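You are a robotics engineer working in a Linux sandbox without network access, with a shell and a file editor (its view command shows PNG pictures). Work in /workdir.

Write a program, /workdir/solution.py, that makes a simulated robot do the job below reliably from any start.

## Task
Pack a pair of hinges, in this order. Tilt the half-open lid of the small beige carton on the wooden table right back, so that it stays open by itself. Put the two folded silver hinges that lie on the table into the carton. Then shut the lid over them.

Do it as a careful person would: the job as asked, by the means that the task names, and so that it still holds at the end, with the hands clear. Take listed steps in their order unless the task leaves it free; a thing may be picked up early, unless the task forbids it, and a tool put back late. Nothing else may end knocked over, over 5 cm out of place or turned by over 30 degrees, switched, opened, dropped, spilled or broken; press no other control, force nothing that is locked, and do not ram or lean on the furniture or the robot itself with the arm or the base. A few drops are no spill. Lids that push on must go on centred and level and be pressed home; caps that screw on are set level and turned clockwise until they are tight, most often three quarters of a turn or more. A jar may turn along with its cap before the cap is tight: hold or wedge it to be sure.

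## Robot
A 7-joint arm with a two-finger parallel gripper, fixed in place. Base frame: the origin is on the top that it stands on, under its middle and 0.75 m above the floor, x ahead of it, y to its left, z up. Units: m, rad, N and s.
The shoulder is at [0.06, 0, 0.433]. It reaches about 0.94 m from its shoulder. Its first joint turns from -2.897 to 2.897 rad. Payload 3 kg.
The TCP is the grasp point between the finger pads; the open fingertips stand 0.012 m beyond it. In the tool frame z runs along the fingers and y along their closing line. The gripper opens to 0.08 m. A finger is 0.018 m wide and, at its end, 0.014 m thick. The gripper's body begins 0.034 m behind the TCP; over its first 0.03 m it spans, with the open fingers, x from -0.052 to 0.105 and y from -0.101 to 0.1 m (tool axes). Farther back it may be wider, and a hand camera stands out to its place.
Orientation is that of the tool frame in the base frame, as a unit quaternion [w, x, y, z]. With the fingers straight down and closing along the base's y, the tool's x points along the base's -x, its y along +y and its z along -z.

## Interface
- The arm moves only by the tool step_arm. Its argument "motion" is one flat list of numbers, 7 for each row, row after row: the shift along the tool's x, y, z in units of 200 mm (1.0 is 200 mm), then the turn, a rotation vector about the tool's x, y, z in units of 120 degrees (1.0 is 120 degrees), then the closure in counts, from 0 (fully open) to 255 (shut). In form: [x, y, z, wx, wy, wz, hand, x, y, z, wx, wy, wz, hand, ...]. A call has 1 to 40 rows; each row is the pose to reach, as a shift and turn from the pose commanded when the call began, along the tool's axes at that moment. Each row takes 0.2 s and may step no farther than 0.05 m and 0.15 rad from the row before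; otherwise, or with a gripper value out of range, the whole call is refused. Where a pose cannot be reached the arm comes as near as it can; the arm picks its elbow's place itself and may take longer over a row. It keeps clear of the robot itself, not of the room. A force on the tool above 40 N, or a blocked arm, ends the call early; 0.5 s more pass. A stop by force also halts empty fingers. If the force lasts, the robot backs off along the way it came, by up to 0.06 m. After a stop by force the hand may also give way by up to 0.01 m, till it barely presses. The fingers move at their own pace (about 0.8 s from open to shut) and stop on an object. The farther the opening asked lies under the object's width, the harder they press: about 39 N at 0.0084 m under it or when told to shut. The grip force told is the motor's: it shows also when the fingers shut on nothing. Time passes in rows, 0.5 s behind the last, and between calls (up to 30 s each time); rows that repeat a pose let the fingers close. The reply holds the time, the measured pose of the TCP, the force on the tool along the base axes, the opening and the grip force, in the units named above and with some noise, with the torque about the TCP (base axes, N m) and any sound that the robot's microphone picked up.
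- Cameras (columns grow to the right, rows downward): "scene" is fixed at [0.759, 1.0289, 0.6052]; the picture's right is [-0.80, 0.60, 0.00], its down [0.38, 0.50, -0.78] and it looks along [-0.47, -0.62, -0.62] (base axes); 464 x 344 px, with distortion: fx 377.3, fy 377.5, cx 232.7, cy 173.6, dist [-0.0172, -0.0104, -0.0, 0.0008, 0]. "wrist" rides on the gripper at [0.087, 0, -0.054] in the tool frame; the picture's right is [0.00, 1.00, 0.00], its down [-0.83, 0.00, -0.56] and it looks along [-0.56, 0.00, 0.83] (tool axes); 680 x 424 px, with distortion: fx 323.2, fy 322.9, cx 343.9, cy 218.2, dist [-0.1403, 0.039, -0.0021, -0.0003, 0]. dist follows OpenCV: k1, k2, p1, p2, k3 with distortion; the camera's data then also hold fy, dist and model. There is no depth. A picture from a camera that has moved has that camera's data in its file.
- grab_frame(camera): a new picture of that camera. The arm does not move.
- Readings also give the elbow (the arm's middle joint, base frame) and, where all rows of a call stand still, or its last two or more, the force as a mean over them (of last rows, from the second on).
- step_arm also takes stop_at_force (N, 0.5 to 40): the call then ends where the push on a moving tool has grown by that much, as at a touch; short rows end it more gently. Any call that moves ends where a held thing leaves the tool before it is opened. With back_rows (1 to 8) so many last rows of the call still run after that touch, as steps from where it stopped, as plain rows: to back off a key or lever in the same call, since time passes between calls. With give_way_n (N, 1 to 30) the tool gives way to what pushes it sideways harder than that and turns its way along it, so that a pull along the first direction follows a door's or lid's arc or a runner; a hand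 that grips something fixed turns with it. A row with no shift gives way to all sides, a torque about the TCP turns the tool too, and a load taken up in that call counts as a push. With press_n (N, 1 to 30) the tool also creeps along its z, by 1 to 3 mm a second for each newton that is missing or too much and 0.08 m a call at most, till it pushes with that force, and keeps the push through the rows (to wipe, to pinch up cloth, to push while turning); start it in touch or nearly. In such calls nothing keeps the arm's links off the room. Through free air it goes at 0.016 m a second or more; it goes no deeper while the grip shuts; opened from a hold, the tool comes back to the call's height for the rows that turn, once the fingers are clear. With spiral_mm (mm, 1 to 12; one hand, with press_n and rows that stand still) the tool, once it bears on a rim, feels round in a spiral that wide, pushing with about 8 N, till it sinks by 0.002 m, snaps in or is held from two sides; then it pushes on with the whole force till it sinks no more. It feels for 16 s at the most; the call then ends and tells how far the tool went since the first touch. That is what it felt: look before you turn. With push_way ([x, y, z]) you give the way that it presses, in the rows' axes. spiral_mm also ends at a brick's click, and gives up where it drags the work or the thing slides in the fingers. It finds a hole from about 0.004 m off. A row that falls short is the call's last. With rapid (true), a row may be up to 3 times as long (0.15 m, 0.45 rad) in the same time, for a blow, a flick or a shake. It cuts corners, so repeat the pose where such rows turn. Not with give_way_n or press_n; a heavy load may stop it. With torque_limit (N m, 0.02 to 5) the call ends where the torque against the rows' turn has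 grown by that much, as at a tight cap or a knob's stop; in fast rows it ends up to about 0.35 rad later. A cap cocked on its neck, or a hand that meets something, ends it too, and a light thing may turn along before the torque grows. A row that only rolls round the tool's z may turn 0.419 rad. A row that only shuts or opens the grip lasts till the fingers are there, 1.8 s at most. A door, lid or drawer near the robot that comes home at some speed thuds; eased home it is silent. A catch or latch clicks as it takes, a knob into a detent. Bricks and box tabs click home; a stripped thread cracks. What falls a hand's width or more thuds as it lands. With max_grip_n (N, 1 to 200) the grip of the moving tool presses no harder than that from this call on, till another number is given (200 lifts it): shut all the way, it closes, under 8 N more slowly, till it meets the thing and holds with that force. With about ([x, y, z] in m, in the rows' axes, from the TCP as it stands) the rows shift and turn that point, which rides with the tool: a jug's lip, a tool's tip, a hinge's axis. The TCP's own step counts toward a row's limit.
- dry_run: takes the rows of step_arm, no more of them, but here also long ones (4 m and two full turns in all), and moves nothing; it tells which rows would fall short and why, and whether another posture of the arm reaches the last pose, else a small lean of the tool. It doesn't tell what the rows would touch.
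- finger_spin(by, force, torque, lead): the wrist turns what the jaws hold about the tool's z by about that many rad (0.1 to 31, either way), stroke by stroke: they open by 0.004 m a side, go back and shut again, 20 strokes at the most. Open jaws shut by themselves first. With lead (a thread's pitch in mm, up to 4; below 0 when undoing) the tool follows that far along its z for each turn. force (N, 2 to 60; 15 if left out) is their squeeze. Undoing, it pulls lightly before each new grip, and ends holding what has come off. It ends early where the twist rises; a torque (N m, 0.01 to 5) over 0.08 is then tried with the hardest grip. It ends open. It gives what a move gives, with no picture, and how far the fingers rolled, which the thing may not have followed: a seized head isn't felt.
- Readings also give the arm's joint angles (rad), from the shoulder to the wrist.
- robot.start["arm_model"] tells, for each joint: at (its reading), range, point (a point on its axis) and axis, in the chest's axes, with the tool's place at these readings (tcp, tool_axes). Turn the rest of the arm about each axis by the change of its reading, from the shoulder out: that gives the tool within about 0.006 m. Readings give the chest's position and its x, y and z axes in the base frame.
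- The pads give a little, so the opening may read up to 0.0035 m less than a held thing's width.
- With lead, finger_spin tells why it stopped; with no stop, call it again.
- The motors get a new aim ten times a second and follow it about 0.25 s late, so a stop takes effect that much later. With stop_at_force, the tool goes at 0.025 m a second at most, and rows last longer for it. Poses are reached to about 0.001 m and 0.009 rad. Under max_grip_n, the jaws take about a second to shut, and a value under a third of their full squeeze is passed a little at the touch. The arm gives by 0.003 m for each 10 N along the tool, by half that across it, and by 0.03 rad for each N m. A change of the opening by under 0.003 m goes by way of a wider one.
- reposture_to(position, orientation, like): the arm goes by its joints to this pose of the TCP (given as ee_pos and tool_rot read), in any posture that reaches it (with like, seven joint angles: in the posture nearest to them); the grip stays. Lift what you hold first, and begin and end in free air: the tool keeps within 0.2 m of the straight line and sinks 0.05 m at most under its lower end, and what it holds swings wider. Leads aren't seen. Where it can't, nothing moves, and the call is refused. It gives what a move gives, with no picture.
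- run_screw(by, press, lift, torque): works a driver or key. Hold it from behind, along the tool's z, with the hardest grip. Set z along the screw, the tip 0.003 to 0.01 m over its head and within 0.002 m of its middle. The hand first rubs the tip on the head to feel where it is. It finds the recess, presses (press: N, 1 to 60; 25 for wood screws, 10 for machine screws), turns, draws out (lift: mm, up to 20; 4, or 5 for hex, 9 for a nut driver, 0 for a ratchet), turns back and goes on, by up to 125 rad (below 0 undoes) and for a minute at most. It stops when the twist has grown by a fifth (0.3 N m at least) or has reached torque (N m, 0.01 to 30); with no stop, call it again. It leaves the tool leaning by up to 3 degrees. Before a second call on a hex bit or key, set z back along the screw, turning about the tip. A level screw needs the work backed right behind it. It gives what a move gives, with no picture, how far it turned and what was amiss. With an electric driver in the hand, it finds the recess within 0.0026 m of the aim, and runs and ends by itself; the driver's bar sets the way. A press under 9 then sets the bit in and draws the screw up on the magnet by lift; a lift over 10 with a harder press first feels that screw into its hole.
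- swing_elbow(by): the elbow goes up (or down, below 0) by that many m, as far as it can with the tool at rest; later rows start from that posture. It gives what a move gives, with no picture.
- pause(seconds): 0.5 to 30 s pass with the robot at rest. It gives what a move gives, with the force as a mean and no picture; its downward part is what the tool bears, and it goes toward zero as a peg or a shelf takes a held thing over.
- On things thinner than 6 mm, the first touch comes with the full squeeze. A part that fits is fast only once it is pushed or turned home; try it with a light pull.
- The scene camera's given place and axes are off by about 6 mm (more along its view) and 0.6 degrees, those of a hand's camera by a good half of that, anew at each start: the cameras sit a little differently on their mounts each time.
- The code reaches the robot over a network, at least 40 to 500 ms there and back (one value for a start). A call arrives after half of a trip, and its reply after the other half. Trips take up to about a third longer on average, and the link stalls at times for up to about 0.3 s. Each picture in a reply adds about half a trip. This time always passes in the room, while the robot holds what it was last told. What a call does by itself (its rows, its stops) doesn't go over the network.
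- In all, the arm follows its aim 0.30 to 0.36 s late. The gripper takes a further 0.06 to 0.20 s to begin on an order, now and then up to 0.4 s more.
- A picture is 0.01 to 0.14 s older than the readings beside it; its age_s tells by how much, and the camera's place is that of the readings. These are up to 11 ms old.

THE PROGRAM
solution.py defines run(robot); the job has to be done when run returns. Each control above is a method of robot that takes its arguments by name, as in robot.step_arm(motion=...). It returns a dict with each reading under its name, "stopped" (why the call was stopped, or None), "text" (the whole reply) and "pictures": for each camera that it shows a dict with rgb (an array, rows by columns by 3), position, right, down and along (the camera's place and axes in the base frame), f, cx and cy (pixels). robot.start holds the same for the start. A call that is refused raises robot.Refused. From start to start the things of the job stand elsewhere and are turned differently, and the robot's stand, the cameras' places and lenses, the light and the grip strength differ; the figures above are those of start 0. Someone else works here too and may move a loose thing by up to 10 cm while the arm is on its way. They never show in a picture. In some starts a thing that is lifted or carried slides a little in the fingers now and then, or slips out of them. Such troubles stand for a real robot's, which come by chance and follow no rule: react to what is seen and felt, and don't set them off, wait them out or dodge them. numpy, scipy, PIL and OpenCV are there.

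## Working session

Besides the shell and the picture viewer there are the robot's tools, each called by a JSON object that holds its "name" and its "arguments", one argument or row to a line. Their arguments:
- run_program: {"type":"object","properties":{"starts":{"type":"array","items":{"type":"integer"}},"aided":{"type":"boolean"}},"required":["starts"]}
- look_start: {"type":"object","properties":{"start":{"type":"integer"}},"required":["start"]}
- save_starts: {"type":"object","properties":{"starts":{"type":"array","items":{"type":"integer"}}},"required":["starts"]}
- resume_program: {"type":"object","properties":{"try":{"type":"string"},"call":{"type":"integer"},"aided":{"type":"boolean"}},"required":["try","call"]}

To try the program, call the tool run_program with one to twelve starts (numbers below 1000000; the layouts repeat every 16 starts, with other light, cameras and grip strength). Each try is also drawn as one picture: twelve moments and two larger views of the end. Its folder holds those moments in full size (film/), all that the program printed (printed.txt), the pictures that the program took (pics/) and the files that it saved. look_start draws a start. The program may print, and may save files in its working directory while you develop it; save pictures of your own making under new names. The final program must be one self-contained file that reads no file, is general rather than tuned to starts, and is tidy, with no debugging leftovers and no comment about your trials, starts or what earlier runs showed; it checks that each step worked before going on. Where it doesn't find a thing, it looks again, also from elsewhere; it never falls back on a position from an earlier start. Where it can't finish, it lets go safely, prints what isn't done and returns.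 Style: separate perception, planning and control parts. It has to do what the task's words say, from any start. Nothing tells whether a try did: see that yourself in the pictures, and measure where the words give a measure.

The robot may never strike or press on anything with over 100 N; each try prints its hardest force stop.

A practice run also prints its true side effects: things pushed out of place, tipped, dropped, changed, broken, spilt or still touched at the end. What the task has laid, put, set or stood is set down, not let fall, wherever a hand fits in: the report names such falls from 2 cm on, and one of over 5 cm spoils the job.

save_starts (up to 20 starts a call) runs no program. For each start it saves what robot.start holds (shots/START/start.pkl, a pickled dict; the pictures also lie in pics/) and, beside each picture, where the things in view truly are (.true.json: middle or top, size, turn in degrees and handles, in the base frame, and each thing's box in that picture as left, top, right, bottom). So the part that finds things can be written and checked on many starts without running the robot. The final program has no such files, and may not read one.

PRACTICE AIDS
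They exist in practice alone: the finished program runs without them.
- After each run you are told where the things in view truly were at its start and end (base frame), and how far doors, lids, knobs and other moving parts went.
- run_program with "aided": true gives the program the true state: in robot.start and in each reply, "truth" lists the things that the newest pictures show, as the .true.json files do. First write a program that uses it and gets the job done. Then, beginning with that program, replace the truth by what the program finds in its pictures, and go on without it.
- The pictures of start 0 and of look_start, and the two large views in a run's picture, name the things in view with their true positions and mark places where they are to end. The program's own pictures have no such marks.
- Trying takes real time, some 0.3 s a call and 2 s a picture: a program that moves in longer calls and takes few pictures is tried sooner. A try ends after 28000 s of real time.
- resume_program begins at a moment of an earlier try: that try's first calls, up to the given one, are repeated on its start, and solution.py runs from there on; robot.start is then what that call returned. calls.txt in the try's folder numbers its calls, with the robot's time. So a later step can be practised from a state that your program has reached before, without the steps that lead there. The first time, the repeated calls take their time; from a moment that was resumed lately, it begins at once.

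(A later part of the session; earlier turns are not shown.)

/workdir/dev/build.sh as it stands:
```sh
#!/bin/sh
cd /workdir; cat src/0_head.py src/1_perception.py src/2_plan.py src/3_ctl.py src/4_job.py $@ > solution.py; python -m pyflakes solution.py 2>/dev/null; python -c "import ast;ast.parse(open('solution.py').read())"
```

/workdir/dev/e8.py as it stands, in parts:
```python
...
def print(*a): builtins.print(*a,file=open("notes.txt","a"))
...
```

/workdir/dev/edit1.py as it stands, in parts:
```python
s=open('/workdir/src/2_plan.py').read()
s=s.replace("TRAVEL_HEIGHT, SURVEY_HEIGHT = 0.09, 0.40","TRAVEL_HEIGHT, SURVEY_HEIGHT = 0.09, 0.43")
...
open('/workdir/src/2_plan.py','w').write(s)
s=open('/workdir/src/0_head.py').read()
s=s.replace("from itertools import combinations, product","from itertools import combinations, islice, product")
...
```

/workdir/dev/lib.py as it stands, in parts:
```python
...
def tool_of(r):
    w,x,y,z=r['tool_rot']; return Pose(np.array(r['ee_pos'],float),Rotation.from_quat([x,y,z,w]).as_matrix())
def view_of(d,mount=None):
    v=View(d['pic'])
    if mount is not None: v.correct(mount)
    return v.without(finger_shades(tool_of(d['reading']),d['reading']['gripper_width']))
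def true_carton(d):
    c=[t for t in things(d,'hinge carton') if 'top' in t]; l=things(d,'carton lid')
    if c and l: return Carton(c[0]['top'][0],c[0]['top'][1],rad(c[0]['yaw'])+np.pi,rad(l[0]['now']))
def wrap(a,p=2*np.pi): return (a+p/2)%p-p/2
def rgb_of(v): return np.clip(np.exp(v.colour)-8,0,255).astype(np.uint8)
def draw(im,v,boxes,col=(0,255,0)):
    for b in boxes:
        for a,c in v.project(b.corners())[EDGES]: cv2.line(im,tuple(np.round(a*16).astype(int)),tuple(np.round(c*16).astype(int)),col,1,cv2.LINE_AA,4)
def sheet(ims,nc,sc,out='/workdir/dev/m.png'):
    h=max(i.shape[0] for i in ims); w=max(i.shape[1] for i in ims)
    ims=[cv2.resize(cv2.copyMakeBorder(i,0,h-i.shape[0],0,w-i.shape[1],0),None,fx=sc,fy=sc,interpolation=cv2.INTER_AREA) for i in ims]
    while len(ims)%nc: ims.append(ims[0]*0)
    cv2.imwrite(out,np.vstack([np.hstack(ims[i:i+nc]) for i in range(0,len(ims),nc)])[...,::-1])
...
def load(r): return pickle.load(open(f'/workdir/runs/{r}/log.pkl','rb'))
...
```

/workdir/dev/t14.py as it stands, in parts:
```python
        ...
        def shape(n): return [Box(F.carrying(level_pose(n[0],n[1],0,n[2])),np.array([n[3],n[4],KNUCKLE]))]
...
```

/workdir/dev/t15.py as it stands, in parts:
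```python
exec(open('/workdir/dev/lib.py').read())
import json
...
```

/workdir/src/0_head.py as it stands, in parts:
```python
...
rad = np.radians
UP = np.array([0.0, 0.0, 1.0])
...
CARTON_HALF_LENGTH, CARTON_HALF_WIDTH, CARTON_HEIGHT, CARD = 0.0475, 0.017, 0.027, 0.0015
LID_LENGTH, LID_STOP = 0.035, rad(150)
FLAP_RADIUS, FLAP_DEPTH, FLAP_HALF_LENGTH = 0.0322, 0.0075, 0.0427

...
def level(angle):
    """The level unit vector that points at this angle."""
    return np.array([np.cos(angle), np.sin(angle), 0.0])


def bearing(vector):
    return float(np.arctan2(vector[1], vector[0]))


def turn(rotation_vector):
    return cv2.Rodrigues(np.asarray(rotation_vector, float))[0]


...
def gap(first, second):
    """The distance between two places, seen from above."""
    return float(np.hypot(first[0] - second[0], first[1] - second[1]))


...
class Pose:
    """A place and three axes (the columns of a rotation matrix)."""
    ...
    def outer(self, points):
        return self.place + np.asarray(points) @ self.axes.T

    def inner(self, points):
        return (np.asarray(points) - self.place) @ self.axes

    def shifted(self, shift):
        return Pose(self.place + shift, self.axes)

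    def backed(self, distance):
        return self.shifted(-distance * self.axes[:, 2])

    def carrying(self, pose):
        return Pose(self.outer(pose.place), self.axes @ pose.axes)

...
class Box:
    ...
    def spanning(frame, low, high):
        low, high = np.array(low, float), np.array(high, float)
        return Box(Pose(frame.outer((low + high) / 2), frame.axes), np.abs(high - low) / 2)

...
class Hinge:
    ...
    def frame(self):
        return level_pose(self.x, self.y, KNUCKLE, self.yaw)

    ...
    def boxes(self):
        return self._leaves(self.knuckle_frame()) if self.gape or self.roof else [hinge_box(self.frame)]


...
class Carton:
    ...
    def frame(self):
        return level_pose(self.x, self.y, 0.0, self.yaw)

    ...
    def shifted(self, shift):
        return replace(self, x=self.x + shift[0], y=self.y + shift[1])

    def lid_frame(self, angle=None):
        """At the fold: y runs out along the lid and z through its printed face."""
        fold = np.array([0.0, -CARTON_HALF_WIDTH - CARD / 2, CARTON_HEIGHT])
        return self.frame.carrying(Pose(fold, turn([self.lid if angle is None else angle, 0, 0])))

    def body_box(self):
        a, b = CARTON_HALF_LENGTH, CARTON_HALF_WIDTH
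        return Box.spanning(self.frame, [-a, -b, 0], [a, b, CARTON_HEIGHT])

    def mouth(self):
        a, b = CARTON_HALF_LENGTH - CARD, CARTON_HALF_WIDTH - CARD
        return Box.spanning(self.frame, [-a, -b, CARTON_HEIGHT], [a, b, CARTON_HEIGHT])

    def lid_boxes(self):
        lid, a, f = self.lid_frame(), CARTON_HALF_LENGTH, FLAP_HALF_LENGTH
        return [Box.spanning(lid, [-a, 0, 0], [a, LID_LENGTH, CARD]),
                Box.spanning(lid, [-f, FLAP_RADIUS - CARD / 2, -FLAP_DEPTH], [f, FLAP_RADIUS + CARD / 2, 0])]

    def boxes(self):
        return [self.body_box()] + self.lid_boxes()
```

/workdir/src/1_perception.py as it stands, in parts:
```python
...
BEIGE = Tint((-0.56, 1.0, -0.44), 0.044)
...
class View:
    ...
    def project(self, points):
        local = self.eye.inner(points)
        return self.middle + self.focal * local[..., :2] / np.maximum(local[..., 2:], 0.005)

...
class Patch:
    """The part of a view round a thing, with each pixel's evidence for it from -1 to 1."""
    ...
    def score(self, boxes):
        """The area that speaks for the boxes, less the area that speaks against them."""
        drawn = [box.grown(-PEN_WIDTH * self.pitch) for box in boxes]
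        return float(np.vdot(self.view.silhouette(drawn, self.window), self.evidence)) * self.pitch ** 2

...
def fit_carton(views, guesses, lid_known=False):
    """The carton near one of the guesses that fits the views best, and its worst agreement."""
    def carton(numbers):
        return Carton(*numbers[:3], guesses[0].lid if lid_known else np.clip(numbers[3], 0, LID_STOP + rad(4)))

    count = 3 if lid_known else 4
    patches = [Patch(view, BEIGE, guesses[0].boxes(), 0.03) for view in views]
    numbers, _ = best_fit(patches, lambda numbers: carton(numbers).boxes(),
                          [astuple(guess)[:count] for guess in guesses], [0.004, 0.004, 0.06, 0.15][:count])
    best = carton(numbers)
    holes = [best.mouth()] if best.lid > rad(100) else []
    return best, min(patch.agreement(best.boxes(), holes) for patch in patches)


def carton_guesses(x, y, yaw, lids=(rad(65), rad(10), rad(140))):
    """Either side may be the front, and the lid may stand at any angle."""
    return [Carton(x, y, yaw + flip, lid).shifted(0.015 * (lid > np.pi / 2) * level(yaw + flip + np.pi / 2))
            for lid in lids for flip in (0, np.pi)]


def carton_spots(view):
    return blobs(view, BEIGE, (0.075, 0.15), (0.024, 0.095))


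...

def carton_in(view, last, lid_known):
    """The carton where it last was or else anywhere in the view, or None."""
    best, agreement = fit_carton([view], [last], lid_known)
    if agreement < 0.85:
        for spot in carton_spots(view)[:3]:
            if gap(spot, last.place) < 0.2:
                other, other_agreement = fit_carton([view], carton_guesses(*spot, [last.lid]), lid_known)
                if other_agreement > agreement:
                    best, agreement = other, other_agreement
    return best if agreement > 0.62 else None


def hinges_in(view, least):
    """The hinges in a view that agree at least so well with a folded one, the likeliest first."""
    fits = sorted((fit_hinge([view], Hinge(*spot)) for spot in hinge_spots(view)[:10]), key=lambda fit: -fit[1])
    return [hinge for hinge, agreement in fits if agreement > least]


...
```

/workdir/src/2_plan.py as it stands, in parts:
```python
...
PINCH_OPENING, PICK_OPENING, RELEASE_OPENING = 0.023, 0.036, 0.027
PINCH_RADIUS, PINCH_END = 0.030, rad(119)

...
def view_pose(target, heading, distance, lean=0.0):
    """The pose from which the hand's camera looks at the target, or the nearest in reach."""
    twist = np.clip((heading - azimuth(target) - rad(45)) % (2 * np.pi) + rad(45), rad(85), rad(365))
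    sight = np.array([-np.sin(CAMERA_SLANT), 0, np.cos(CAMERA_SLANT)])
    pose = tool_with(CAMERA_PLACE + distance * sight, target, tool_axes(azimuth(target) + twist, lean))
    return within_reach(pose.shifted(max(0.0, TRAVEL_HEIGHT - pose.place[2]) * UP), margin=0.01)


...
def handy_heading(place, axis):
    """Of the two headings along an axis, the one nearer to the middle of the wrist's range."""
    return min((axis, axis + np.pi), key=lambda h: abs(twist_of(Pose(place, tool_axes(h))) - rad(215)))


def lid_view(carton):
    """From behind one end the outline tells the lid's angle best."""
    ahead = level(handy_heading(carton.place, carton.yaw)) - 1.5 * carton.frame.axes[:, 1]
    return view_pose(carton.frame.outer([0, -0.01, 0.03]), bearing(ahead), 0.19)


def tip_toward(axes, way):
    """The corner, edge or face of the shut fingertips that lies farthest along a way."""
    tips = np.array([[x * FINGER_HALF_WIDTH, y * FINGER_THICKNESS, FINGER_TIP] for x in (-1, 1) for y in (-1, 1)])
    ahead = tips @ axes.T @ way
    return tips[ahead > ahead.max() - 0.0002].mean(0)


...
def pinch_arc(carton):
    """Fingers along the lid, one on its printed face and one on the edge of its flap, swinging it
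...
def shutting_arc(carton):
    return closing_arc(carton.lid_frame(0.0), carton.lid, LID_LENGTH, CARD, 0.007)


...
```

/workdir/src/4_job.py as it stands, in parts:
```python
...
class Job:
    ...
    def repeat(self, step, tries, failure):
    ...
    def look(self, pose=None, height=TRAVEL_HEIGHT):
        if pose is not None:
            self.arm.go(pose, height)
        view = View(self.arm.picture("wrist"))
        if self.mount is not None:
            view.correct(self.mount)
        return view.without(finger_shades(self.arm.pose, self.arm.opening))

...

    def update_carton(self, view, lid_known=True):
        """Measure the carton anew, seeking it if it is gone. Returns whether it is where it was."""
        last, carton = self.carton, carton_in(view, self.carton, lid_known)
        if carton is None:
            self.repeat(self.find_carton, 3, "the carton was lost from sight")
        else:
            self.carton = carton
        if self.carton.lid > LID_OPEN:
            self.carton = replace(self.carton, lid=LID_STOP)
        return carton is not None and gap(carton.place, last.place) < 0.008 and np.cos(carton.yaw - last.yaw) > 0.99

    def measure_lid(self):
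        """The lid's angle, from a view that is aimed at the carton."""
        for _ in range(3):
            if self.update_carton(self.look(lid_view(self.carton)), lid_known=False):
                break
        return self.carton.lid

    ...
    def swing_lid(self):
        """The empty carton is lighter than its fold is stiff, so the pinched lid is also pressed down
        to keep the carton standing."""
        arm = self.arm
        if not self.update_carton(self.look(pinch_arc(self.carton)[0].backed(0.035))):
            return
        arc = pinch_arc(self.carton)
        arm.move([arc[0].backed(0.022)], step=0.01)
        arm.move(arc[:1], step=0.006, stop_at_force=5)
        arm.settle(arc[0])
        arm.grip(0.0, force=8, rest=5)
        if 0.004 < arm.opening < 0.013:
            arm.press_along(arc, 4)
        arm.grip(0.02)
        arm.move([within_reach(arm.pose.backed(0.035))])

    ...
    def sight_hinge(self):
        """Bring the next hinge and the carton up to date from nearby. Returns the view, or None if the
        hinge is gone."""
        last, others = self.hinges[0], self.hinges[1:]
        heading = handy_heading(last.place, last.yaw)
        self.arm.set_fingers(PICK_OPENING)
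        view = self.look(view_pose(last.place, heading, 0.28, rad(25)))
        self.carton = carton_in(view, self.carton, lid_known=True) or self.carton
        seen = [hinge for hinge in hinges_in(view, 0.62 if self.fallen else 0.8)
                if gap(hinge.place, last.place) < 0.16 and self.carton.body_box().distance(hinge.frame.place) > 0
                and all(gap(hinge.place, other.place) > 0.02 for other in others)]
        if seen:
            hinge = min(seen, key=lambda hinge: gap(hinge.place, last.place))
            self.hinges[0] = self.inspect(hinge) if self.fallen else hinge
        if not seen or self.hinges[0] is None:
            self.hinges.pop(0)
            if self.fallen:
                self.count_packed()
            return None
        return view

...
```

View /workdir/runs/013_start1/film.png

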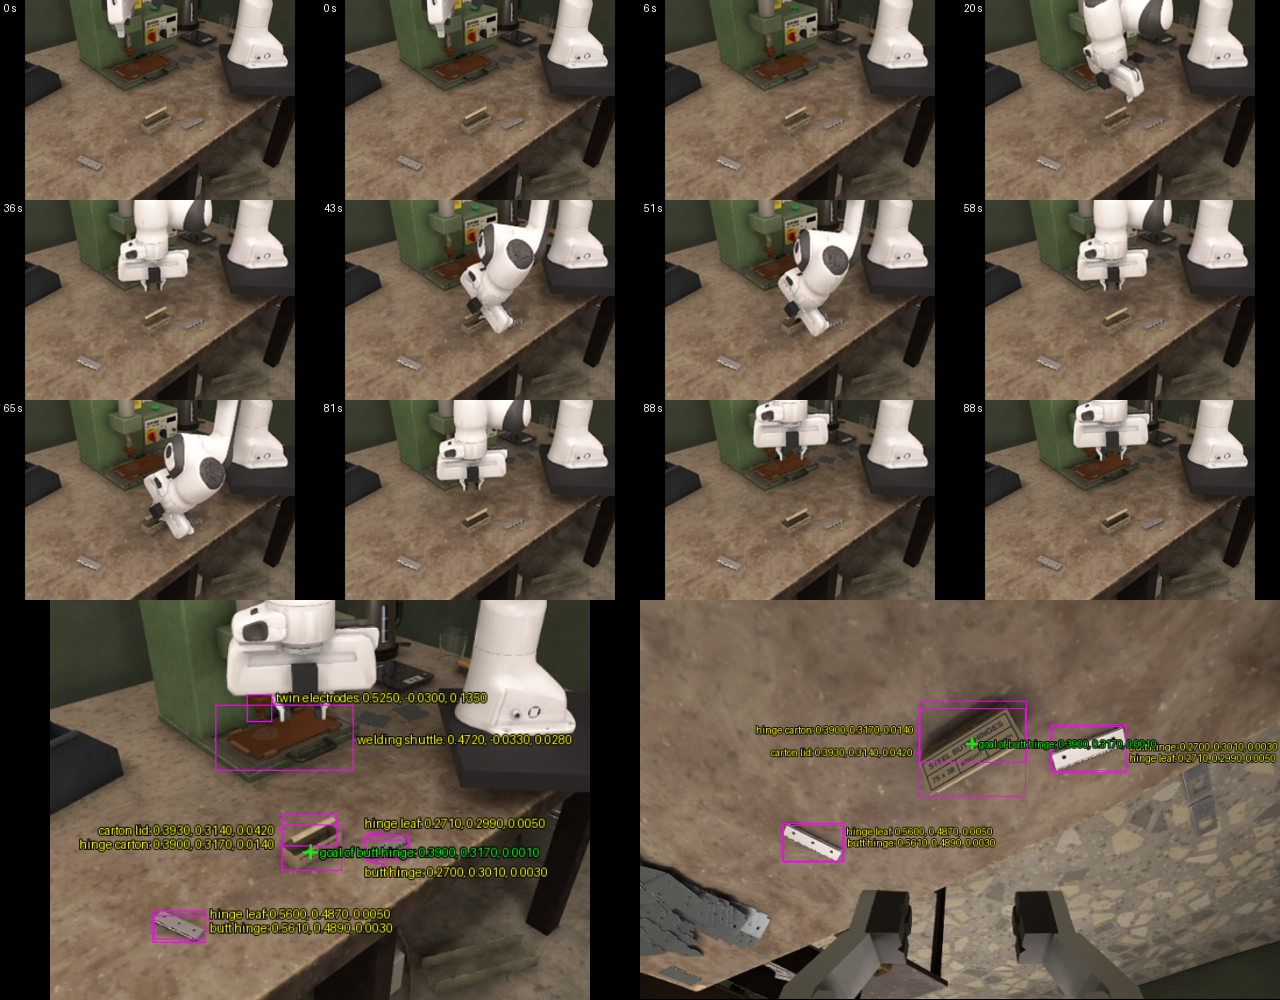

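```bash
cd /workdir && cat >> dev/lib.py <<'E'
def calls(run):
    """picture records of a spy run: dict(n,pic,reading,truth)"""
    L=pickle.load(open(f'/workdir/runs/{run}/calls.pkl','rb')); out={}; last=None
    for n,(k,kw,d) in enumerate(L):
        if 'ee_pos' in d: last=d
        if k=='grab_frame': out[n]=dict(n=n,pic=d['pictures'][kw['camera']],reading=last,truth=d.get('truth',[]),cam=kw['camera'])
    return L,out
def mount_of(run):
    import re
    m=re.search(r'mount_error \[(.*)\]',open(f'/workdir/runs/{run}/notes.txt').read()); return np.array(m.group(1).split(),float)/1000
def crop(im,v,pt,h=110):
    c=v.project(np.array(pt)).astype(int); im=cv2.copyMakeBorder(im,h,h,h,h,0); c=np.clip(c,0,[im.shape[1]-2*h,im.shape[0]-2*h]); return im[c[1]:c[1]+2*h,c[0]:c[0]+2*h].copy()
E
cat > dev/t20.py <<'E'
exec(open('/workdir/dev/lib.py').read())
ims=[]
for run,ns in (('013_start1',(13,24,33)),('013_start2',(13,35,91))):
    L,P=calls(run); m=mount_of(run)
    for n in ns:
        d=P[n]; v=view_of(d,m); T=true_carton(d); c,a=fit_carton([v],[T]); print(run,n,np.degrees([T.lid,c.lid]),a)
        im=rgb_of(v); im2=im.copy(); draw(im2,v,T.boxes(),(0,255,0))
        ev=np.zeros(im.shape[:2],np.float32); p=Patch(v,BEIGE,T.boxes(),0.03); ev[p.window]=p.evidence
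        im3=np.repeat(((ev+1)*127).astype(np.uint8)[...,None],3,-1); draw(im3,v,T.boxes(),(0,255,0)); draw(im3,v,c.lid_boxes(),(255,0,0))
        ims+= [crop(i,v,T.place+0.02*UP) for i in (im,im3)]
sheet(ims,4,1.5)
E
python dev/t20.py
```

```text
013_start1 13 [65.   57.28] 0.9656912209889001
013_start1 24 [60.5  54.03] 0.9596197658889151
013_start1 33 [51.3  44.79] 0.9398881997090129
013_start2 13 [65.   59.15] 0.9547293092719353
013_start2 35 [122.1  120.05] 0.8710671067106711
013_start2 91 [-0.  0.] 0.7316389459914034
```

View /workdir/dev/m.png

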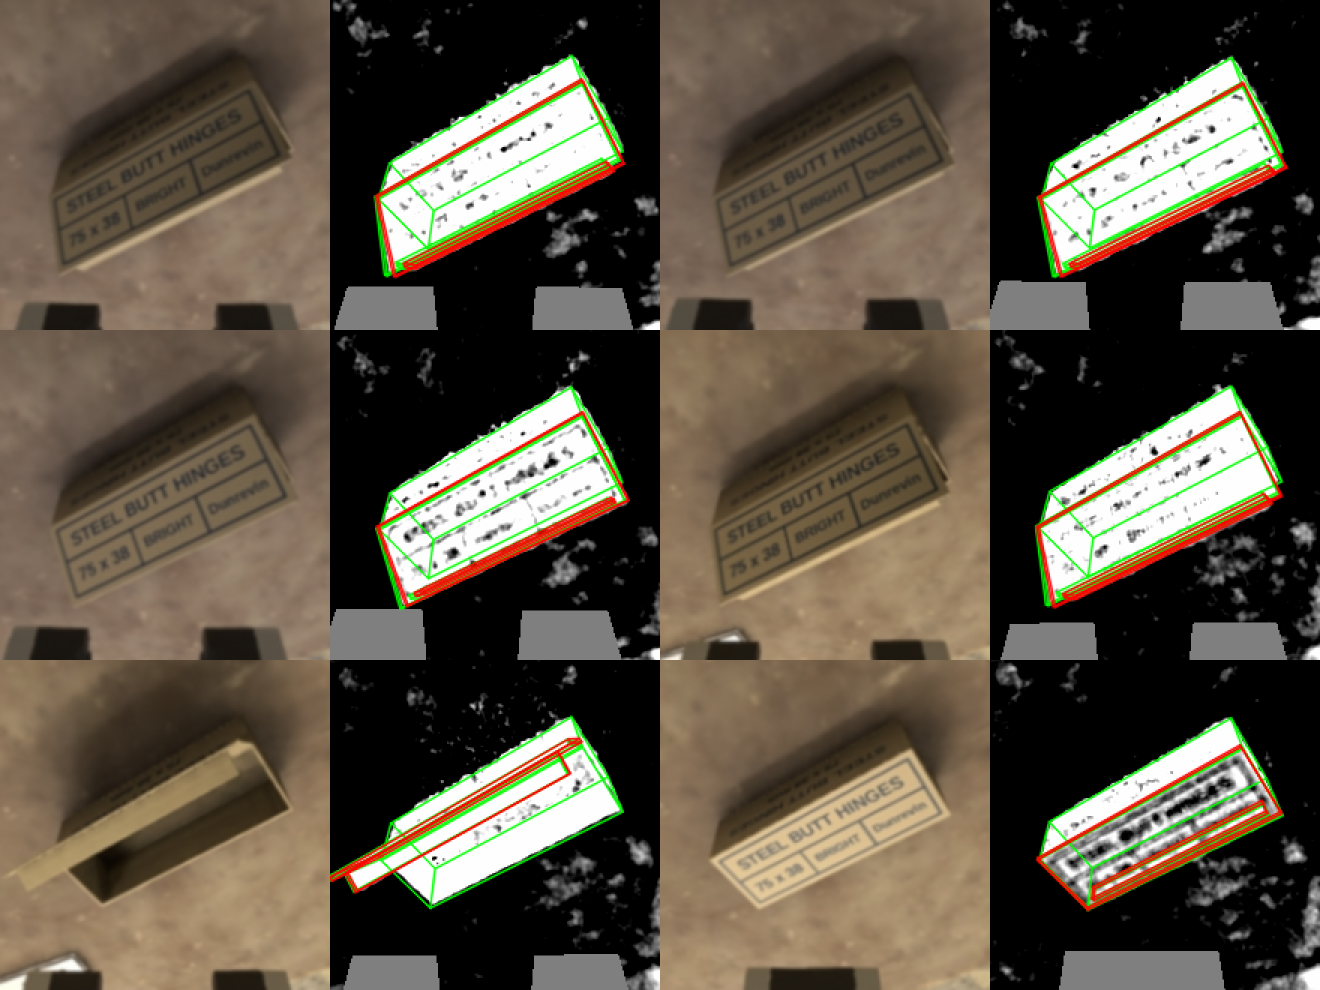

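```bash
cd /workdir && cat >> dev/lib.py <<'E'
def listing(run,a,b):
    L,_=calls(run)
    for n,(k,kw,d) in enumerate(L):
        if a<=n<=b:
            if k=='step_arm':
                T=tool_of(d); print(n,'t%.1f'%d['time'],len(kw['motion'])//7,'rows',{x:(np.round(y,2).tolist()) for x,y in kw.items() if x!='motion'},'cl %.0f'%kw['motion'][-1],np.round(T.place*1000,1),'z',np.round(T.axes[:,2],2),'F',d['contact_force'],'w',d['gripper_width'],d['gripper_force'],(d['stopped'] or '')[:40])
            else: print(n,k,kw)
E
python - <<'E'
exec(open('/workdir/dev/lib.py').read())
listing('013_start1',13,34); print(); listing('013_start2',13,39)
E
grep -n "pinch" -i dev/e*.py dev/edit1.py | head -30
```

```text
13 grab_frame {'camera': 'wrist'}
14 t40.1 13 rows {} cl 182 [375.5 330.   79.6] z [ 0.37 -0.37 -0.85] F [-0.6, 0.6, -0.1] w 0.0236 0.0 
15 grab_frame {'camera': 'wrist'}
16 t42.5 3 rows {} cl 182 [382.9 324.1  70.1] z [ 0.37 -0.37 -0.85] F [-0.4, 0.4, 0.5] w 0.0236 0.1 
17 t44.6 5 rows {'stop_at_force': 5} cl 182 [390.1 317.4  51.7] z [ 0.37 -0.37 -0.85] F [-0.2, 0.4, 0.4] w 0.0236 0.1 
18 t46.1 2 rows {} cl 182 [390.2 315.3  50.7] z [ 0.37 -0.37 -0.85] F [0.0, 0.0, 0.5] w 0.0236 0.1 
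19 t47.5 2 rows {} cl 182 [391.2 316.4  50.6] z [ 0.37 -0.37 -0.85] F [0.1, 0.1, -0.1] w 0.0236 0.1 
20 t50.9 6 rows {'max_grip_n': 8} cl 255 [391.2 316.4  50.5] z [ 0.37 -0.37 -0.85] F [-0.5, -0.5, 0.0] w 0.0012 8.3 
21 t52.9 4 rows {'max_grip_n': 200} cl 191 [391.2 316.4  50.5] z [ 0.37 -0.37 -0.85] F [1.2, 0.3, 0.3] w 0.02 0.0 
22 t54.4 2 rows {} cl 191 [377.7 328.8  79.8] z [ 0.37 -0.37 -0.85] F [0.5, 0.2, 0.2] w 0.02 0.0 
23 t58.0 13 rows {} cl 182 [402.  289.5 134.3] z [-0. -0. -1.] F [0.3, 0.1, 1.1] w 0.023 0.1 
24 grab_frame {'camera': 'wrist'}
25 t62.4 13 rows {} cl 182 [369.2 338.9  73.6] z [ 0.46 -0.46 -0.76] F [1.0, 0.0, -0.7] w 0.023 0.1 
26 grab_frame {'camera': 'wrist'}
27 t64.7 3 rows {} cl 182 [380.7 325.4  64.5] z [ 0.46 -0.47 -0.76] F [-0.1, 0.9, 0.3] w 0.023 0.1 
28 t66.8 5 rows {'stop_at_force': 5} cl 182 [390.3 316.3  47.6] z [ 0.46 -0.47 -0.76] F [0.6, -1.4, -0.6] w 0.023 0.1 
29 t73.8 6 rows {'max_grip_n': 8} cl 255 [390.1 316.5  47.5] z [ 0.46 -0.47 -0.76] F [0.1, 0.6, 0.0] w 0.001 1.1 
30 t76.0 4 rows {'max_grip_n': 200} cl 191 [390.1 316.4  47.5] z [ 0.46 -0.47 -0.76] F [-0.1, 0.3, -0.2] w 0.02 0.2 
31 t77.5 2 rows {} cl 191 [374.9 332.9  74.5] z [ 0.46 -0.46 -0.76] F [0.5, 0.9, -0.3] w 0.02 0.0 
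32 t81.1 13 rows {} cl 182 [404.  286.7 132.8] z [ 0.01  0.   -1.  ] F [-0.7, 0.1, 0.0] w 0.0231 0.0 
33 grab_frame {'camera': 'wrist'}
34 t83.8 4 rows {'max_grip_n': 200} cl 143 [404.  286.8 132.9] z [ 0.01  0.   -1.  ] F [0.4, 0.6, 0.7] w 0.0353 0.1 

13 grab_frame {'camera': 'wrist'}
14 t42.5 13 rows {} cl 182 [481.5 436.   82.4] z [ 0.36 -0.35 -0.87] F [0.5, 0.3, 1.4] w 0.0233 0.0 
15 grab_frame {'camera': 'wrist'}
16 t45.1 3 rows {} cl 182 [488.4 429.8  70.2] z [ 0.35 -0.35 -0.87] F [0.1, -0.6, -0.1] w 0.0233 0.0 
17 t47.3 5 rows {'stop_at_force': 5} cl 182 [495.6 422.5  51.1] z [ 0.36 -0.36 -0.86] F [-0.5, 0.2, 0.1] w 0.0233 0.1 
18 t50.8 6 rows {'max_grip_n': 8} cl 255 [495.6 422.7  51.1] z [ 0.36 -0.36 -0.86] F [0.7, 0.3, 0.5] w 0.0089 7.9 
19 t57.3 27 rows {'press_n': 4, 'push_way': [-0.0, 0.51, 0.86]} cl 255 [518.1 401.2  51.1] z [-0.34  0.34 -0.88] F [1.9, -0.1, 5.7] w 0.0088 7.8 
20 t59.8 4 rows {'max_grip_n': 200} cl 191 [518.2 401.   51. ] z [-0.34  0.34 -0.87] F [-0.4, -0.4, -0.3] w 0.0196 0.1 
21 t61.4 2 rows {} cl 191 [528.6 388.9  74.8] z [-0.34  0.34 -0.87] F [0.0, 0.4, 0.9] w 0.0196 0.1 
22 t64.7 11 rows {} cl 182 [507.6 396.2 133.4] z [-0. -0. -1.] F [0.8, -0.1, 0.3] w 0.0223 0.1 
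23 grab_frame {'camera': 'wrist'}
24 t68.9 11 rows {} cl 182 [507.8 410.4  91.6] z [-0.09  0.09 -0.99] F [-0.1, 0.0, 0.7] w 0.0223 0.2 
25 grab_frame {'camera': 'wrist'}
26 t71.5 3 rows {} cl 182 [506.3 412.7  78.5] z [-0.09  0.09 -0.99] F [-0.5, -0.3, 0.2] w 0.0223 0.0 
27 t73.8 5 rows {'stop_at_force': 5} cl 182 [505.2 413.9  56.8] z [-0.09  0.09 -0.99] F [-0.1, 0.3, 0.6] w 0.0223 0.0 
28 t75.4 2 rows {} cl 182 [504.5 413.6  57.8] z [-0.09  0.09 -0.99] F [0.1, -0.3, 0.6] w 0.0223 0.1 
29 t76.9 2 rows {} cl 182 [504.4 414.7  56.6] z [-0.09  0.09 -0.99] F [-0.3, -0.1, -0.3] w 0.0223 0.0 
30 t80.2 6 rows {'max_grip_n': 8} cl 255 [504.7 414.6  56.7] z [-0.1   0.09 -0.99] F [0.1, 0.2, 0.0] w 0.0079 22.5 
31 t84.4 15 rows {'press_n': 4, 'push_way': [0.0, -0.13, 0.99]} cl 255 [512.8 407.   53.7] z [-0.35  0.34 -0.87] F [0.5, 0.7, 5.1] w 0.0079 22.7 
32 t87.0 4 rows {'max_grip_n': 200} cl 191 [512.9 406.9  53.8] z [-0.35  0.34 -0.87] F [-0.5, -0.2, -0.2] w 0.02 0.0 
33 t88.5 2 rows {} cl 191 [525.5 395.5  81.1] z [-0.35  0.34 -0.87] F [-0.3, -0.1, -0.4] w 0.02 0.2 
34 t91.8 11 rows {} cl 182 [502.1 400.6 132.9] z [-0.  0. -1.] F [-0.6, 0.2, -0.3] w 0.0232 0.1 
35 grab_frame {'camera': 'wrist'}
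36 t96.5 11 rows {} cl 255 [509.5 409.3  83. ] z [-0. -0. -1.] F [-0.8, 0.3, 0.1] w 0.0 29.7 
37 t100.9 16 rows {} cl 255 [520.4 398.2  61.9] z [-0.  0. -1.] F [0.8, -0.1, 0.8] w 0.0 30.1 
38 t104.2 11 rows {} cl 182 [502.2 401.3 132.9] z [ 0. -0. -1.] F [0.3, 0.8, 0.0] w 0.0229 0.0 
39 grab_frame {'camera': 'wrist'}
dev/e5.py:21:    arm.set_fingers(PINCH_OPENING); side=-1
dev/e5.py:22:    p=pinch_pose(C,C.lid,side); go(p.backed(0.035)); C=carton(snap('prepinch')); p=pinch_pose(C,C.lid,side)
dev/e5.py:24:    arm.grip(0,rest=5,max_grip_n=8); rep('pinch')
dev/e5.py:25:    for a,b in ((C.lid,rad(92)),(rad(92),PINCH_END)):
dev/e5.py:26:        arm.move(pinch_arc(C,a,b,side,0.0013),bearing_down=True); rep('swing')
dev/e8.py:20:    arm.set_fingers(PINCH_OPENING); side=-1
dev/e8.py:21:    p=pinch_pose(C,C.lid,side); go(p.backed(0.035)); C=carton(snap('prepinch')); p=pinch_pose(C,C.lid,side)
dev/e8.py:23:    arm.grip(0,rest=5,max_grip_n=8); rep('pinch')
dev/e8.py:24:    arc=pinch_arc(C,C.lid,PINCH_END,side,0.0008)
dev/edit1.py:51:def pinch_arc(carton):
dev/edit1.py:54:    def pinch(angle, heading, lean):
dev/edit1.py:57:        return Pose(lid.outer([0, PINCH_RADIUS, (CARD - FLAP_DEPTH) / 2]),
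dev/edit1.py:60:    angles = np.linspace(carton.lid, PINCH_END, 2 + int(abs(PINCH_END - carton.lid) / rad(3)))
dev/edit1.py:61:    return first_in_reach([pinch(angle, *stance) for angle in angles] for stance in stances(carton.place, carton.yaw))
dev/edit1.py:51:def pinch_arc(carton):
dev/edit1.py:54:    def pinch(angle, heading, lean):
dev/edit1.py:57:        return Pose(lid.outer([0, PINCH_RADIUS, (CARD - FLAP_DEPTH) / 2]),
dev/edit1.py:60:    angles = np.linspace(carton.lid, PINCH_END, 2 + int(abs(PINCH_END - carton.lid) / rad(3)))
dev/edit1.py:61:    return first_in_reach([pinch(angle, *stance) for angle in angles] for stance in stances(carton.place, carton.yaw))
```

```bash
cd /workdir && ls runs/013_start2/film runs/013_start2/pics | head -60; python - <<'E'
exec(open('/workdir/dev/lib.py').read())
L,P=calls('013_start2'); print(L[19][2]['text']); print(L[31][2]['text']); print(L[19][2].keys()); print([ (k,list(d.get('pictures',{}))) for k,kw,d in L[:8]])
E
```

```text
runs/013_start2/film:
00_0s.png
01_16s.png
02_45s.png
03_65s.png
04_85s.png
05_109s.png
06_124s.png
07_149s.png
08_181s.png
09_218s.png
10_257s.png
11_297s.png

runs/013_start2/pics:
000_scene.json
000_scene.png
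000_wrist.json
000_wrist.png
001_scene.json
001_scene.png
004_wrist.json
004_wrist.png
006_wrist.json
006_wrist.png
009_wrist.json
009_wrist.png
011_wrist.json
011_wrist.png
014_wrist.json
014_wrist.png
017_wrist.json
017_wrist.png
019_wrist.json
019_wrist.png
031_wrist.json
031_wrist.png
033_wrist.json
033_wrist.png
047_wrist.json
047_wrist.png
052_wrist.json
052_wrist.png
055_wrist.json
055_wrist.png
059_wrist.json
059_wrist.png
066_wrist.json
066_wrist.png
070_wrist.json
070_wrist.png
075_wrist.json
075_wrist.png
080_wrist.json
080_wrist.png
083_wrist.json
083_wrist.png
085_wrist.json
085_wrist.png
092_wrist.json
time: 57.3
ee_pos: [0.5181, 0.4012, 0.0511]
tool_rot: [-0.095, -0.37, 0.895, 0.231]
contact_force: [1.9, -0.1, 5.7]
torque: [-0.02, 0.08, -0.03]
gripper_width: 0.0088
gripper_force: 7.8
joint angles: [0.19, 0.983, 0.456, 1.791, 0.194, 0.583, -0.469]
elbow: [0.3506, 0.0938, 0.547]
joints allow a turn about the tool's z of: [2.967, -3.84]
chest position: [0.0, -0.0, 0.433]
chest axes: [[1.0, 0.0, 0.0001], [0.0, 1.0, 0.0001], [-0.0001, -0.0001, 1.0]]
time: 84.4
ee_pos: [0.5128, 0.407, 0.0537]
tool_rot: [-0.098, -0.372, 0.894, 0.232]
contact_force: [0.5, 0.7, 5.1]
torque: [0.0, 0.09, 0.02]
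gripper_width: 0.0079
gripper_force: 22.7
joint angles: [0.157, 0.995, 0.501, 1.798, 0.126, 0.579, -0.419]
elbow: [0.3571, 0.0863, 0.5458]
joints allow a turn about the tool's z of: [2.967, -3.84]
chest position: [0.0, -0.0, 0.433]
chest axes: [[1.0, -0.0001, 0.0001], [0.0001, 1.0, 0.0001], [-0.0001, -0.0001, 1.0]]
dict_keys(['stopped', 'text', 'time', 'ee_pos', 'tool_rot', 'contact_force', 'torque', 'gripper_width', 'gripper_force', 'joint angles', 'elbow', "joints allow a turn about the tool's z of", 'chest position', 'chest axes', 'truth', 'pictures'])
[('start', ['scene', 'wrist']), ('grab_frame', ['scene']), ('step_arm', []), ('grab_frame', ['wrist']), ('step_arm', []), ('grab_frame', ['wrist']), ('step_arm', []), ('grab_frame', ['wrist'])]
```

```bash
cd /workdir && cat > dev/t21.py <<'E'
exec(open('/workdir/dev/lib.py').read())
def rep(c,T): return 'dx %.1f dy %.1f dyaw %.1f lid %.1f/%.1f'%(*(T.frame.inner(c.place)[:2]*1000),np.degrees(wrap(c.yaw-T.yaw)),np.degrees(c.lid),np.degrees(T.lid))
for run,sets in (('013_start1',[(7,),(9,),(11,),(13,),(15,),(7,9,11),(13,15),(24,26),(26,)]),('013_start2',[(7,),(9,),(11,),(13,),(15,),(7,9,11),(13,15),(23,25),(25,),(83,85),(85,),(91,93),(93,)])):
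    L,P=calls(run); m=mount_of(run)
    for ns in sets:
        vs=[view_of(P[n],m) for n in ns]; T=true_carton(P[ns[0]]); c,a=fit_carton(vs,[T]); e=T.frame.inner(vs[0].eye.place)
        print(run,ns,rep(c,T),'%.2f'%a,np.round(e*1000))
E
python dev/t21.py
```

```text
013_start1 (7,) dx -1.2 dy -0.1 dyaw -0.1 lid 64.1/65.0 0.96 [ -3. 133. 216.]
013_start1 (9,) dx -0.9 dy 0.3 dyaw 0.4 lid 62.9/65.0 0.94 [-80.   2. 202.]
013_start1 (11,) dx -1.1 dy -0.7 dyaw -0.4 lid 55.5/65.0 0.96 [ -7. -91. 194.]
013_start1 (13,) dx -0.6 dy -0.4 dyaw 0.1 lid 57.3/65.0 0.97 [-59. -97. 186.]
013_start1 (15,) dx -1.1 dy -0.0 dyaw -0.1 lid 63.3/65.0 0.94 [-86.  46. 124.]
013_start1 (7, 9, 11) dx -1.2 dy -0.1 dyaw -0.0 lid 63.8/65.0 0.94 [ -3. 133. 216.]
013_start1 (13, 15) dx -1.0 dy -0.0 dyaw 0.0 lid 63.1/65.0 0.94 [-59. -97. 186.]
013_start1 (24, 26) dx -0.9 dy 0.1 dyaw -0.3 lid 59.0/60.5 0.93 [ -59. -101.  187.]
013_start1 (26,) dx -0.9 dy 0.0 dyaw -0.3 lid 58.9/60.5 0.93 [-84.  61. 114.]
013_start2 (7,) dx -1.1 dy 0.1 dyaw 0.1 lid 63.7/65.0 0.95 [  2. 134. 215.]
013_start2 (9,) dx -0.4 dy 0.2 dyaw 0.6 lid 62.6/65.0 0.92 [-81.  -3. 205.]
013_start2 (11,) dx -0.7 dy -0.3 dyaw 0.3 lid 59.7/65.0 0.96 [  -1. -103.  194.]
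013_start2 (13,) dx -0.2 dy -0.1 dyaw 0.5 lid 59.1/65.0 0.95 [ -61. -102.  186.]
013_start2 (15,) dx -0.8 dy -0.4 dyaw -0.1 lid 62.7/65.0 0.91 [-92.  43. 128.]
013_start2 (7, 9, 11) dx -0.8 dy 0.1 dyaw 0.4 lid 63.1/65.0 0.92 [  2. 134. 215.]
013_start2 (13, 15) dx -0.7 dy -0.1 dyaw 0.1 lid 62.9/65.0 0.91 [ -61. -102.  186.]
013_start2 (23, 25) dx -0.9 dy -1.4 dyaw 0.2 lid 97.7/100.1 0.94 [ -62. -111.  186.]
013_start2 (25,) dx -1.0 dy -1.3 dyaw 0.2 lid 97.9/100.1 0.95 [-92. -33. 143.]
013_start2 (83, 85) dx -1.0 dy -0.6 dyaw 0.7 lid 148.8/150.0 0.86 [ -62. -104.  185.]
013_start2 (85,) dx -1.0 dy -0.9 dyaw 0.6 lid 148.2/150.0 0.87 [   1. -156.  160.]
013_start2 (91, 93) dx -0.2 dy -0.5 dyaw 0.4 lid 0.0/-0.0 0.73 [ -60. -105.  185.]
013_start2 (93,) dx -0.2 dy -0.5 dyaw 0.4 lid 0.0/-0.0 0.89 [   1. -144.  175.]
```

```bash
cd /workdir && cat > dev/t22.py <<'E'
exec(open('/workdir/dev/lib.py').read())
items=[]
for run,ns in (('013_start1',(7,9,11,13,15,24,26,33)),('013_start2',(7,9,11,13,15,23,25,35,39,83,85,91,93))):
    L,P=calls(run); m=mount_of(run)
    for n in ns:
        v=view_of(P[n],m); T=true_carton(P[n]); items.append((Patch(v,BEIGE,T.boxes(),0.03),T))
def boxes(T,p):
    T=T.shifted(p[8]*T.frame.axes[:,0])
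    lid=T.frame.carrying(Pose(np.array([0,-CARTON_HALF_WIDTH+p[0],p[1]]),turn([T.lid,0,0]))); a,f=CARTON_HALF_LENGTH,p[7]
    return [T.body_box(),Box.spanning(lid,[-a,0,p[2]],[a,p[3],p[2]+p[9]]),Box.spanning(lid,[-f,p[4]-CARD/2,-p[5]],[f,p[4]+CARD/2,0])]
p0=np.array([-CARD/2,0.027,0,0.035,0.0322,0.0075,0,0.0427,0,CARD])
cost=lambda x:-1e4*sum(pt.score(boxes(T,p0+x*1e-3)) for pt,T in items)+0.02*x@x
r=minimize(cost,np.zeros(10),method='Powell',options=dict(xtol=0.05,ftol=1e-5)); print(cost(np.zeros(10)),r.fun,(p0+r.x*1e-3)*1000)
L,P=calls('013_start2')
for n in (3,23,35,39,91): print([t for t in P[n]['truth'] if t['name'] in('carton lid',)])
print([t for t in P[3]['truth'] if t['name'] in('hinge carton',)])
E
python dev/t22.py
```

```text
-844.4778369576333 -861.1578734073489 [ 0.07 26.06  0.23 35.16 33.16  7.57  0.   42.83 -0.77  1.54]
[{'name': 'carton lid', 'centre': [0.501, 0.418, 0.045], 'handles': [[0.497, 0.422, 0.059]], 'moves': 'turns', 'axis': [0.71, 0.71, 0.0], 'pivot': [0.507, 0.412, 0.027], 'now': 65.0, 'shut_open': [0.0, 150.0]}]
[{'name': 'carton lid', 'centre': [0.506, 0.414, 0.046], 'handles': [[0.508, 0.412, 0.061]], 'moves': 'turns', 'axis': [0.71, 0.71, 0.0], 'pivot': [0.503, 0.416, 0.027], 'now': 100.1, 'shut_open': [0.0, 150.0]}]
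[{'name': 'carton lid', 'centre': [0.511, 0.409, 0.044], 'handles': [[0.517, 0.403, 0.056]], 'moves': 'turns', 'axis': [0.71, 0.71, 0.0], 'pivot': [0.503, 0.417, 0.027], 'now': 122.1, 'shut_open': [0.0, 150.0]}]
[{'name': 'carton lid', 'centre': [0.515, 0.405, 0.037], 'handles': [[0.524, 0.396, 0.044]], 'moves': 'turns', 'axis': [0.7, 0.71, 0.0], 'pivot': [0.503, 0.417, 0.027], 'now': 150.0, 'shut_open': [0.0, 150.0]}]
[{'name': 'carton lid', 'centre': [0.488, 0.432, 0.027], 'handles': [[0.477, 0.443, 0.028]], 'moves': 'turns', 'axis': [0.7, 0.71, 0.0], 'pivot': [0.502, 0.418, 0.027], 'now': -0.0, 'shut_open': [0.0, 150.0]}]
[{'name': 'hinge carton', 'top': [0.495, 0.424, 0.001], 'size': [0.091, 0.031], 'yaw': -135.0}, {'name': 'hinge carton', 'centre': [0.495, 0.424, 0.014], 'size': [0.095, 0.034, 0.027], 'yaw': -135.0, 'tilt': 0, 'foot_top_z': [0.0, 0.027]}]
```

```bash
cd /workdir && python - <<'E'
p='src/0_head.py'; s=open(p).read()
s=s.replace("FLAP_RADIUS, FLAP_DEPTH, FLAP_HALF_LENGTH = 0.0322, 0.0075, 0.0427","FLAP_RADIUS, FLAP_DEPTH, FLAP_HALF_LENGTH = 0.0322, 0.0082, 0.0427")
s=s.replace("fold = np.array([0.0, -CARTON_HALF_WIDTH - CARD / 2, CARTON_HEIGHT])","fold = np.array([0.0, -CARTON_HALF_WIDTH, CARTON_HEIGHT])")
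s=s.replace("Box.spanning(lid, [-a, 0, 0], [a, LID_LENGTH, CARD])","Box.spanning(lid, [-a, 0, -CARD / 2], [a, LID_LENGTH, CARD / 2])")
open(p,'w').write(s)
p='src/2_plan.py'; s=open(p).read()
s=s.replace("(CARD - FLAP_DEPTH) / 2","(CARD / 2 - FLAP_DEPTH) / 2").replace("carton.lid, LID_LENGTH, CARD, 0.007)","carton.lid, LID_LENGTH, CARD / 2, 0.007)")
s=s.replace("PINCH_RADIUS, PINCH_END = 0.030,","PINCH_RADIUS, PINCH_END = 0.033,")
open(p,'w').write(s)
E
python dev/t21.py
```

```text
013_start1 (7,) dx -1.2 dy -0.0 dyaw 0.1 lid 66.5/65.0 0.96 [ -3. 133. 216.]
013_start1 (9,) dx -0.9 dy -0.5 dyaw 0.2 lid 64.3/65.0 0.97 [-80.   2. 202.]
013_start1 (11,) dx -1.1 dy -0.7 dyaw -0.4 lid 62.6/65.0 0.97 [ -7. -91. 194.]
013_start1 (13,) dx -0.7 dy -0.7 dyaw -0.0 lid 62.6/65.0 0.97 [-59. -97. 186.]
013_start1 (15,) dx -1.3 dy -0.0 dyaw 0.1 lid 65.6/65.0 0.94 [-86.  46. 124.]
013_start1 (7, 9, 11) dx -1.1 dy -0.4 dyaw 0.1 lid 66.1/65.0 0.96 [ -3. 133. 216.]
013_start1 (13, 15) dx -0.9 dy -0.2 dyaw -0.0 lid 65.4/65.0 0.94 [-59. -97. 186.]
013_start1 (24, 26) dx -0.9 dy -0.1 dyaw -0.2 lid 61.0/60.5 0.94 [ -59. -101.  187.]
013_start1 (26,) dx -1.1 dy -0.1 dyaw -0.3 lid 61.1/60.5 0.93 [-84.  61. 114.]
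013_start2 (7,) dx -1.2 dy 0.4 dyaw 0.5 lid 66.9/65.0 0.95 [  2. 134. 215.]
013_start2 (9,) dx -0.4 dy -0.5 dyaw 0.4 lid 64.2/65.0 0.95 [-81.  -3. 205.]
013_start2 (11,) dx -0.6 dy -0.4 dyaw -0.1 lid 63.7/65.0 0.96 [  -1. -103.  194.]
013_start2 (13,) dx -0.3 dy -0.3 dyaw 0.2 lid 63.5/65.0 0.95 [ -61. -102.  186.]
013_start2 (15,) dx -0.9 dy -0.4 dyaw -0.1 lid 65.1/65.0 0.91 [-92.  43. 128.]
013_start2 (7, 9, 11) dx -0.7 dy -0.3 dyaw 0.3 lid 65.5/65.0 0.95 [  2. 134. 215.]
013_start2 (13, 15) dx -0.7 dy -0.4 dyaw 0.1 lid 65.1/65.0 0.91 [ -61. -102.  186.]
013_start2 (23, 25) dx -0.9 dy -1.4 dyaw 0.3 lid 100.4/100.1 0.88 [ -62. -111.  186.]
013_start2 (25,) dx -1.0 dy -1.3 dyaw 0.3 lid 100.4/100.1 0.87 [-92. -33. 143.]
013_start2 (83, 85) dx -1.1 dy -0.7 dyaw 0.9 lid 151.0/150.0 0.87 [ -62. -104.  185.]
013_start2 (85,) dx -1.1 dy -0.7 dyaw 0.8 lid 151.0/150.0 0.87 [   1. -156.  160.]
013_start2 (91, 93) dx -0.1 dy -0.6 dyaw 0.4 lid 0.0/-0.0 0.73 [ -60. -105.  185.]
013_start2 (93,) dx -0.3 dy -0.6 dyaw 0.3 lid 0.5/-0.0 0.89 [   1. -144.  175.]
```

```bash
cd /workdir && python - <<'E'
p='src/1_perception.py'; s=open(p).read()
s=s.replace('''    holes = [best.mouth()] if best.lid > rad(100) else []
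''','''    holes = [] if rad(20) < best.lid < rad(100) else [best.mouth()]
''')
old=s[s.index('def carton_in('):s.index('def hinges_in(')]
new='''def carton_in(views, last, lid_known):
    """The carton where it last was or else anywhere in the views, or None."""
    lids = [last.lid] if lid_known else [last.lid, *rad([5, 65, 110, 145])]
    best, agreement = fit_carton(views, [replace(last, lid=lid) for lid in lids], lid_known)
    if agreement < 0.85:
        for spot in carton_spots(views[-1])[:3]:
            if gap(spot, last.place) < 0.2:
                other, other_agreement = fit_carton(views, carton_guesses(*spot, lids), lid_known)
                if other_agreement > agreement + 0.03:
                    best, agreement = other, other_agreement
    return best if agreement > 0.62 else None


'''
s=s.replace(old,new)
open(p,'w').write(s)
p='src/2_plan.py'; s=open(p).read()
old=s[s.index('def lid_view('):s.index('def tip_toward(')]
new='''def lid_views(carton):
    """From before and behind one end: between them the outlines tell any angle of the lid."""
    along, front = level(handy_heading(carton.place, carton.yaw)), carton.frame.axes[:, 1]
    return [view_pose(carton.frame.outer([0, -0.005, 0.03]), bearing(along + side * front), 0.2) for side in (-1.5, 0.6)]


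'''
s=s.replace(old,new)
open(p,'w').write(s)
p='src/4_job.py'; s=open(p).read()
s=s.replace('''    def update_carton(self, view, lid_known=True):''','''    def update_carton(self, *views, lid_known=True):''').replace("self.carton, carton_in(view, self.carton, lid_known)","self.carton, carton_in(views, self.carton, lid_known)")
s=s.replace('''        """The lid's angle, from a view that is aimed at the carton."""
        for _ in range(3):
            if self.update_carton(self.look(lid_view(self.carton)), lid_known=False):''','''        """The lid's angle, from views that are aimed at the carton."""
        for _ in range(3):
            if self.update_carton(*map(self.look, lid_views(self.carton)), lid_known=False):''')
s=s.replace("if not self.update_carton(self.look(pinch_arc(self.carton)[0].backed(0.035))):","if not self.update_carton(self.look(pinch_arc(self.carton)[0].backed(0.035)), lid_known=False):")
s=s.replace("carton_in(view, self.carton, lid_known=True)","carton_in([view], self.carton, lid_known=True)")
s=s.replace("if 0.004 < arm.opening < 0.013:","if 0.0006 < arm.opening < 0.013:")
open(p,'w').write(s)
E
dev/build.sh dev/spy.py
```

```text
(no output)
```

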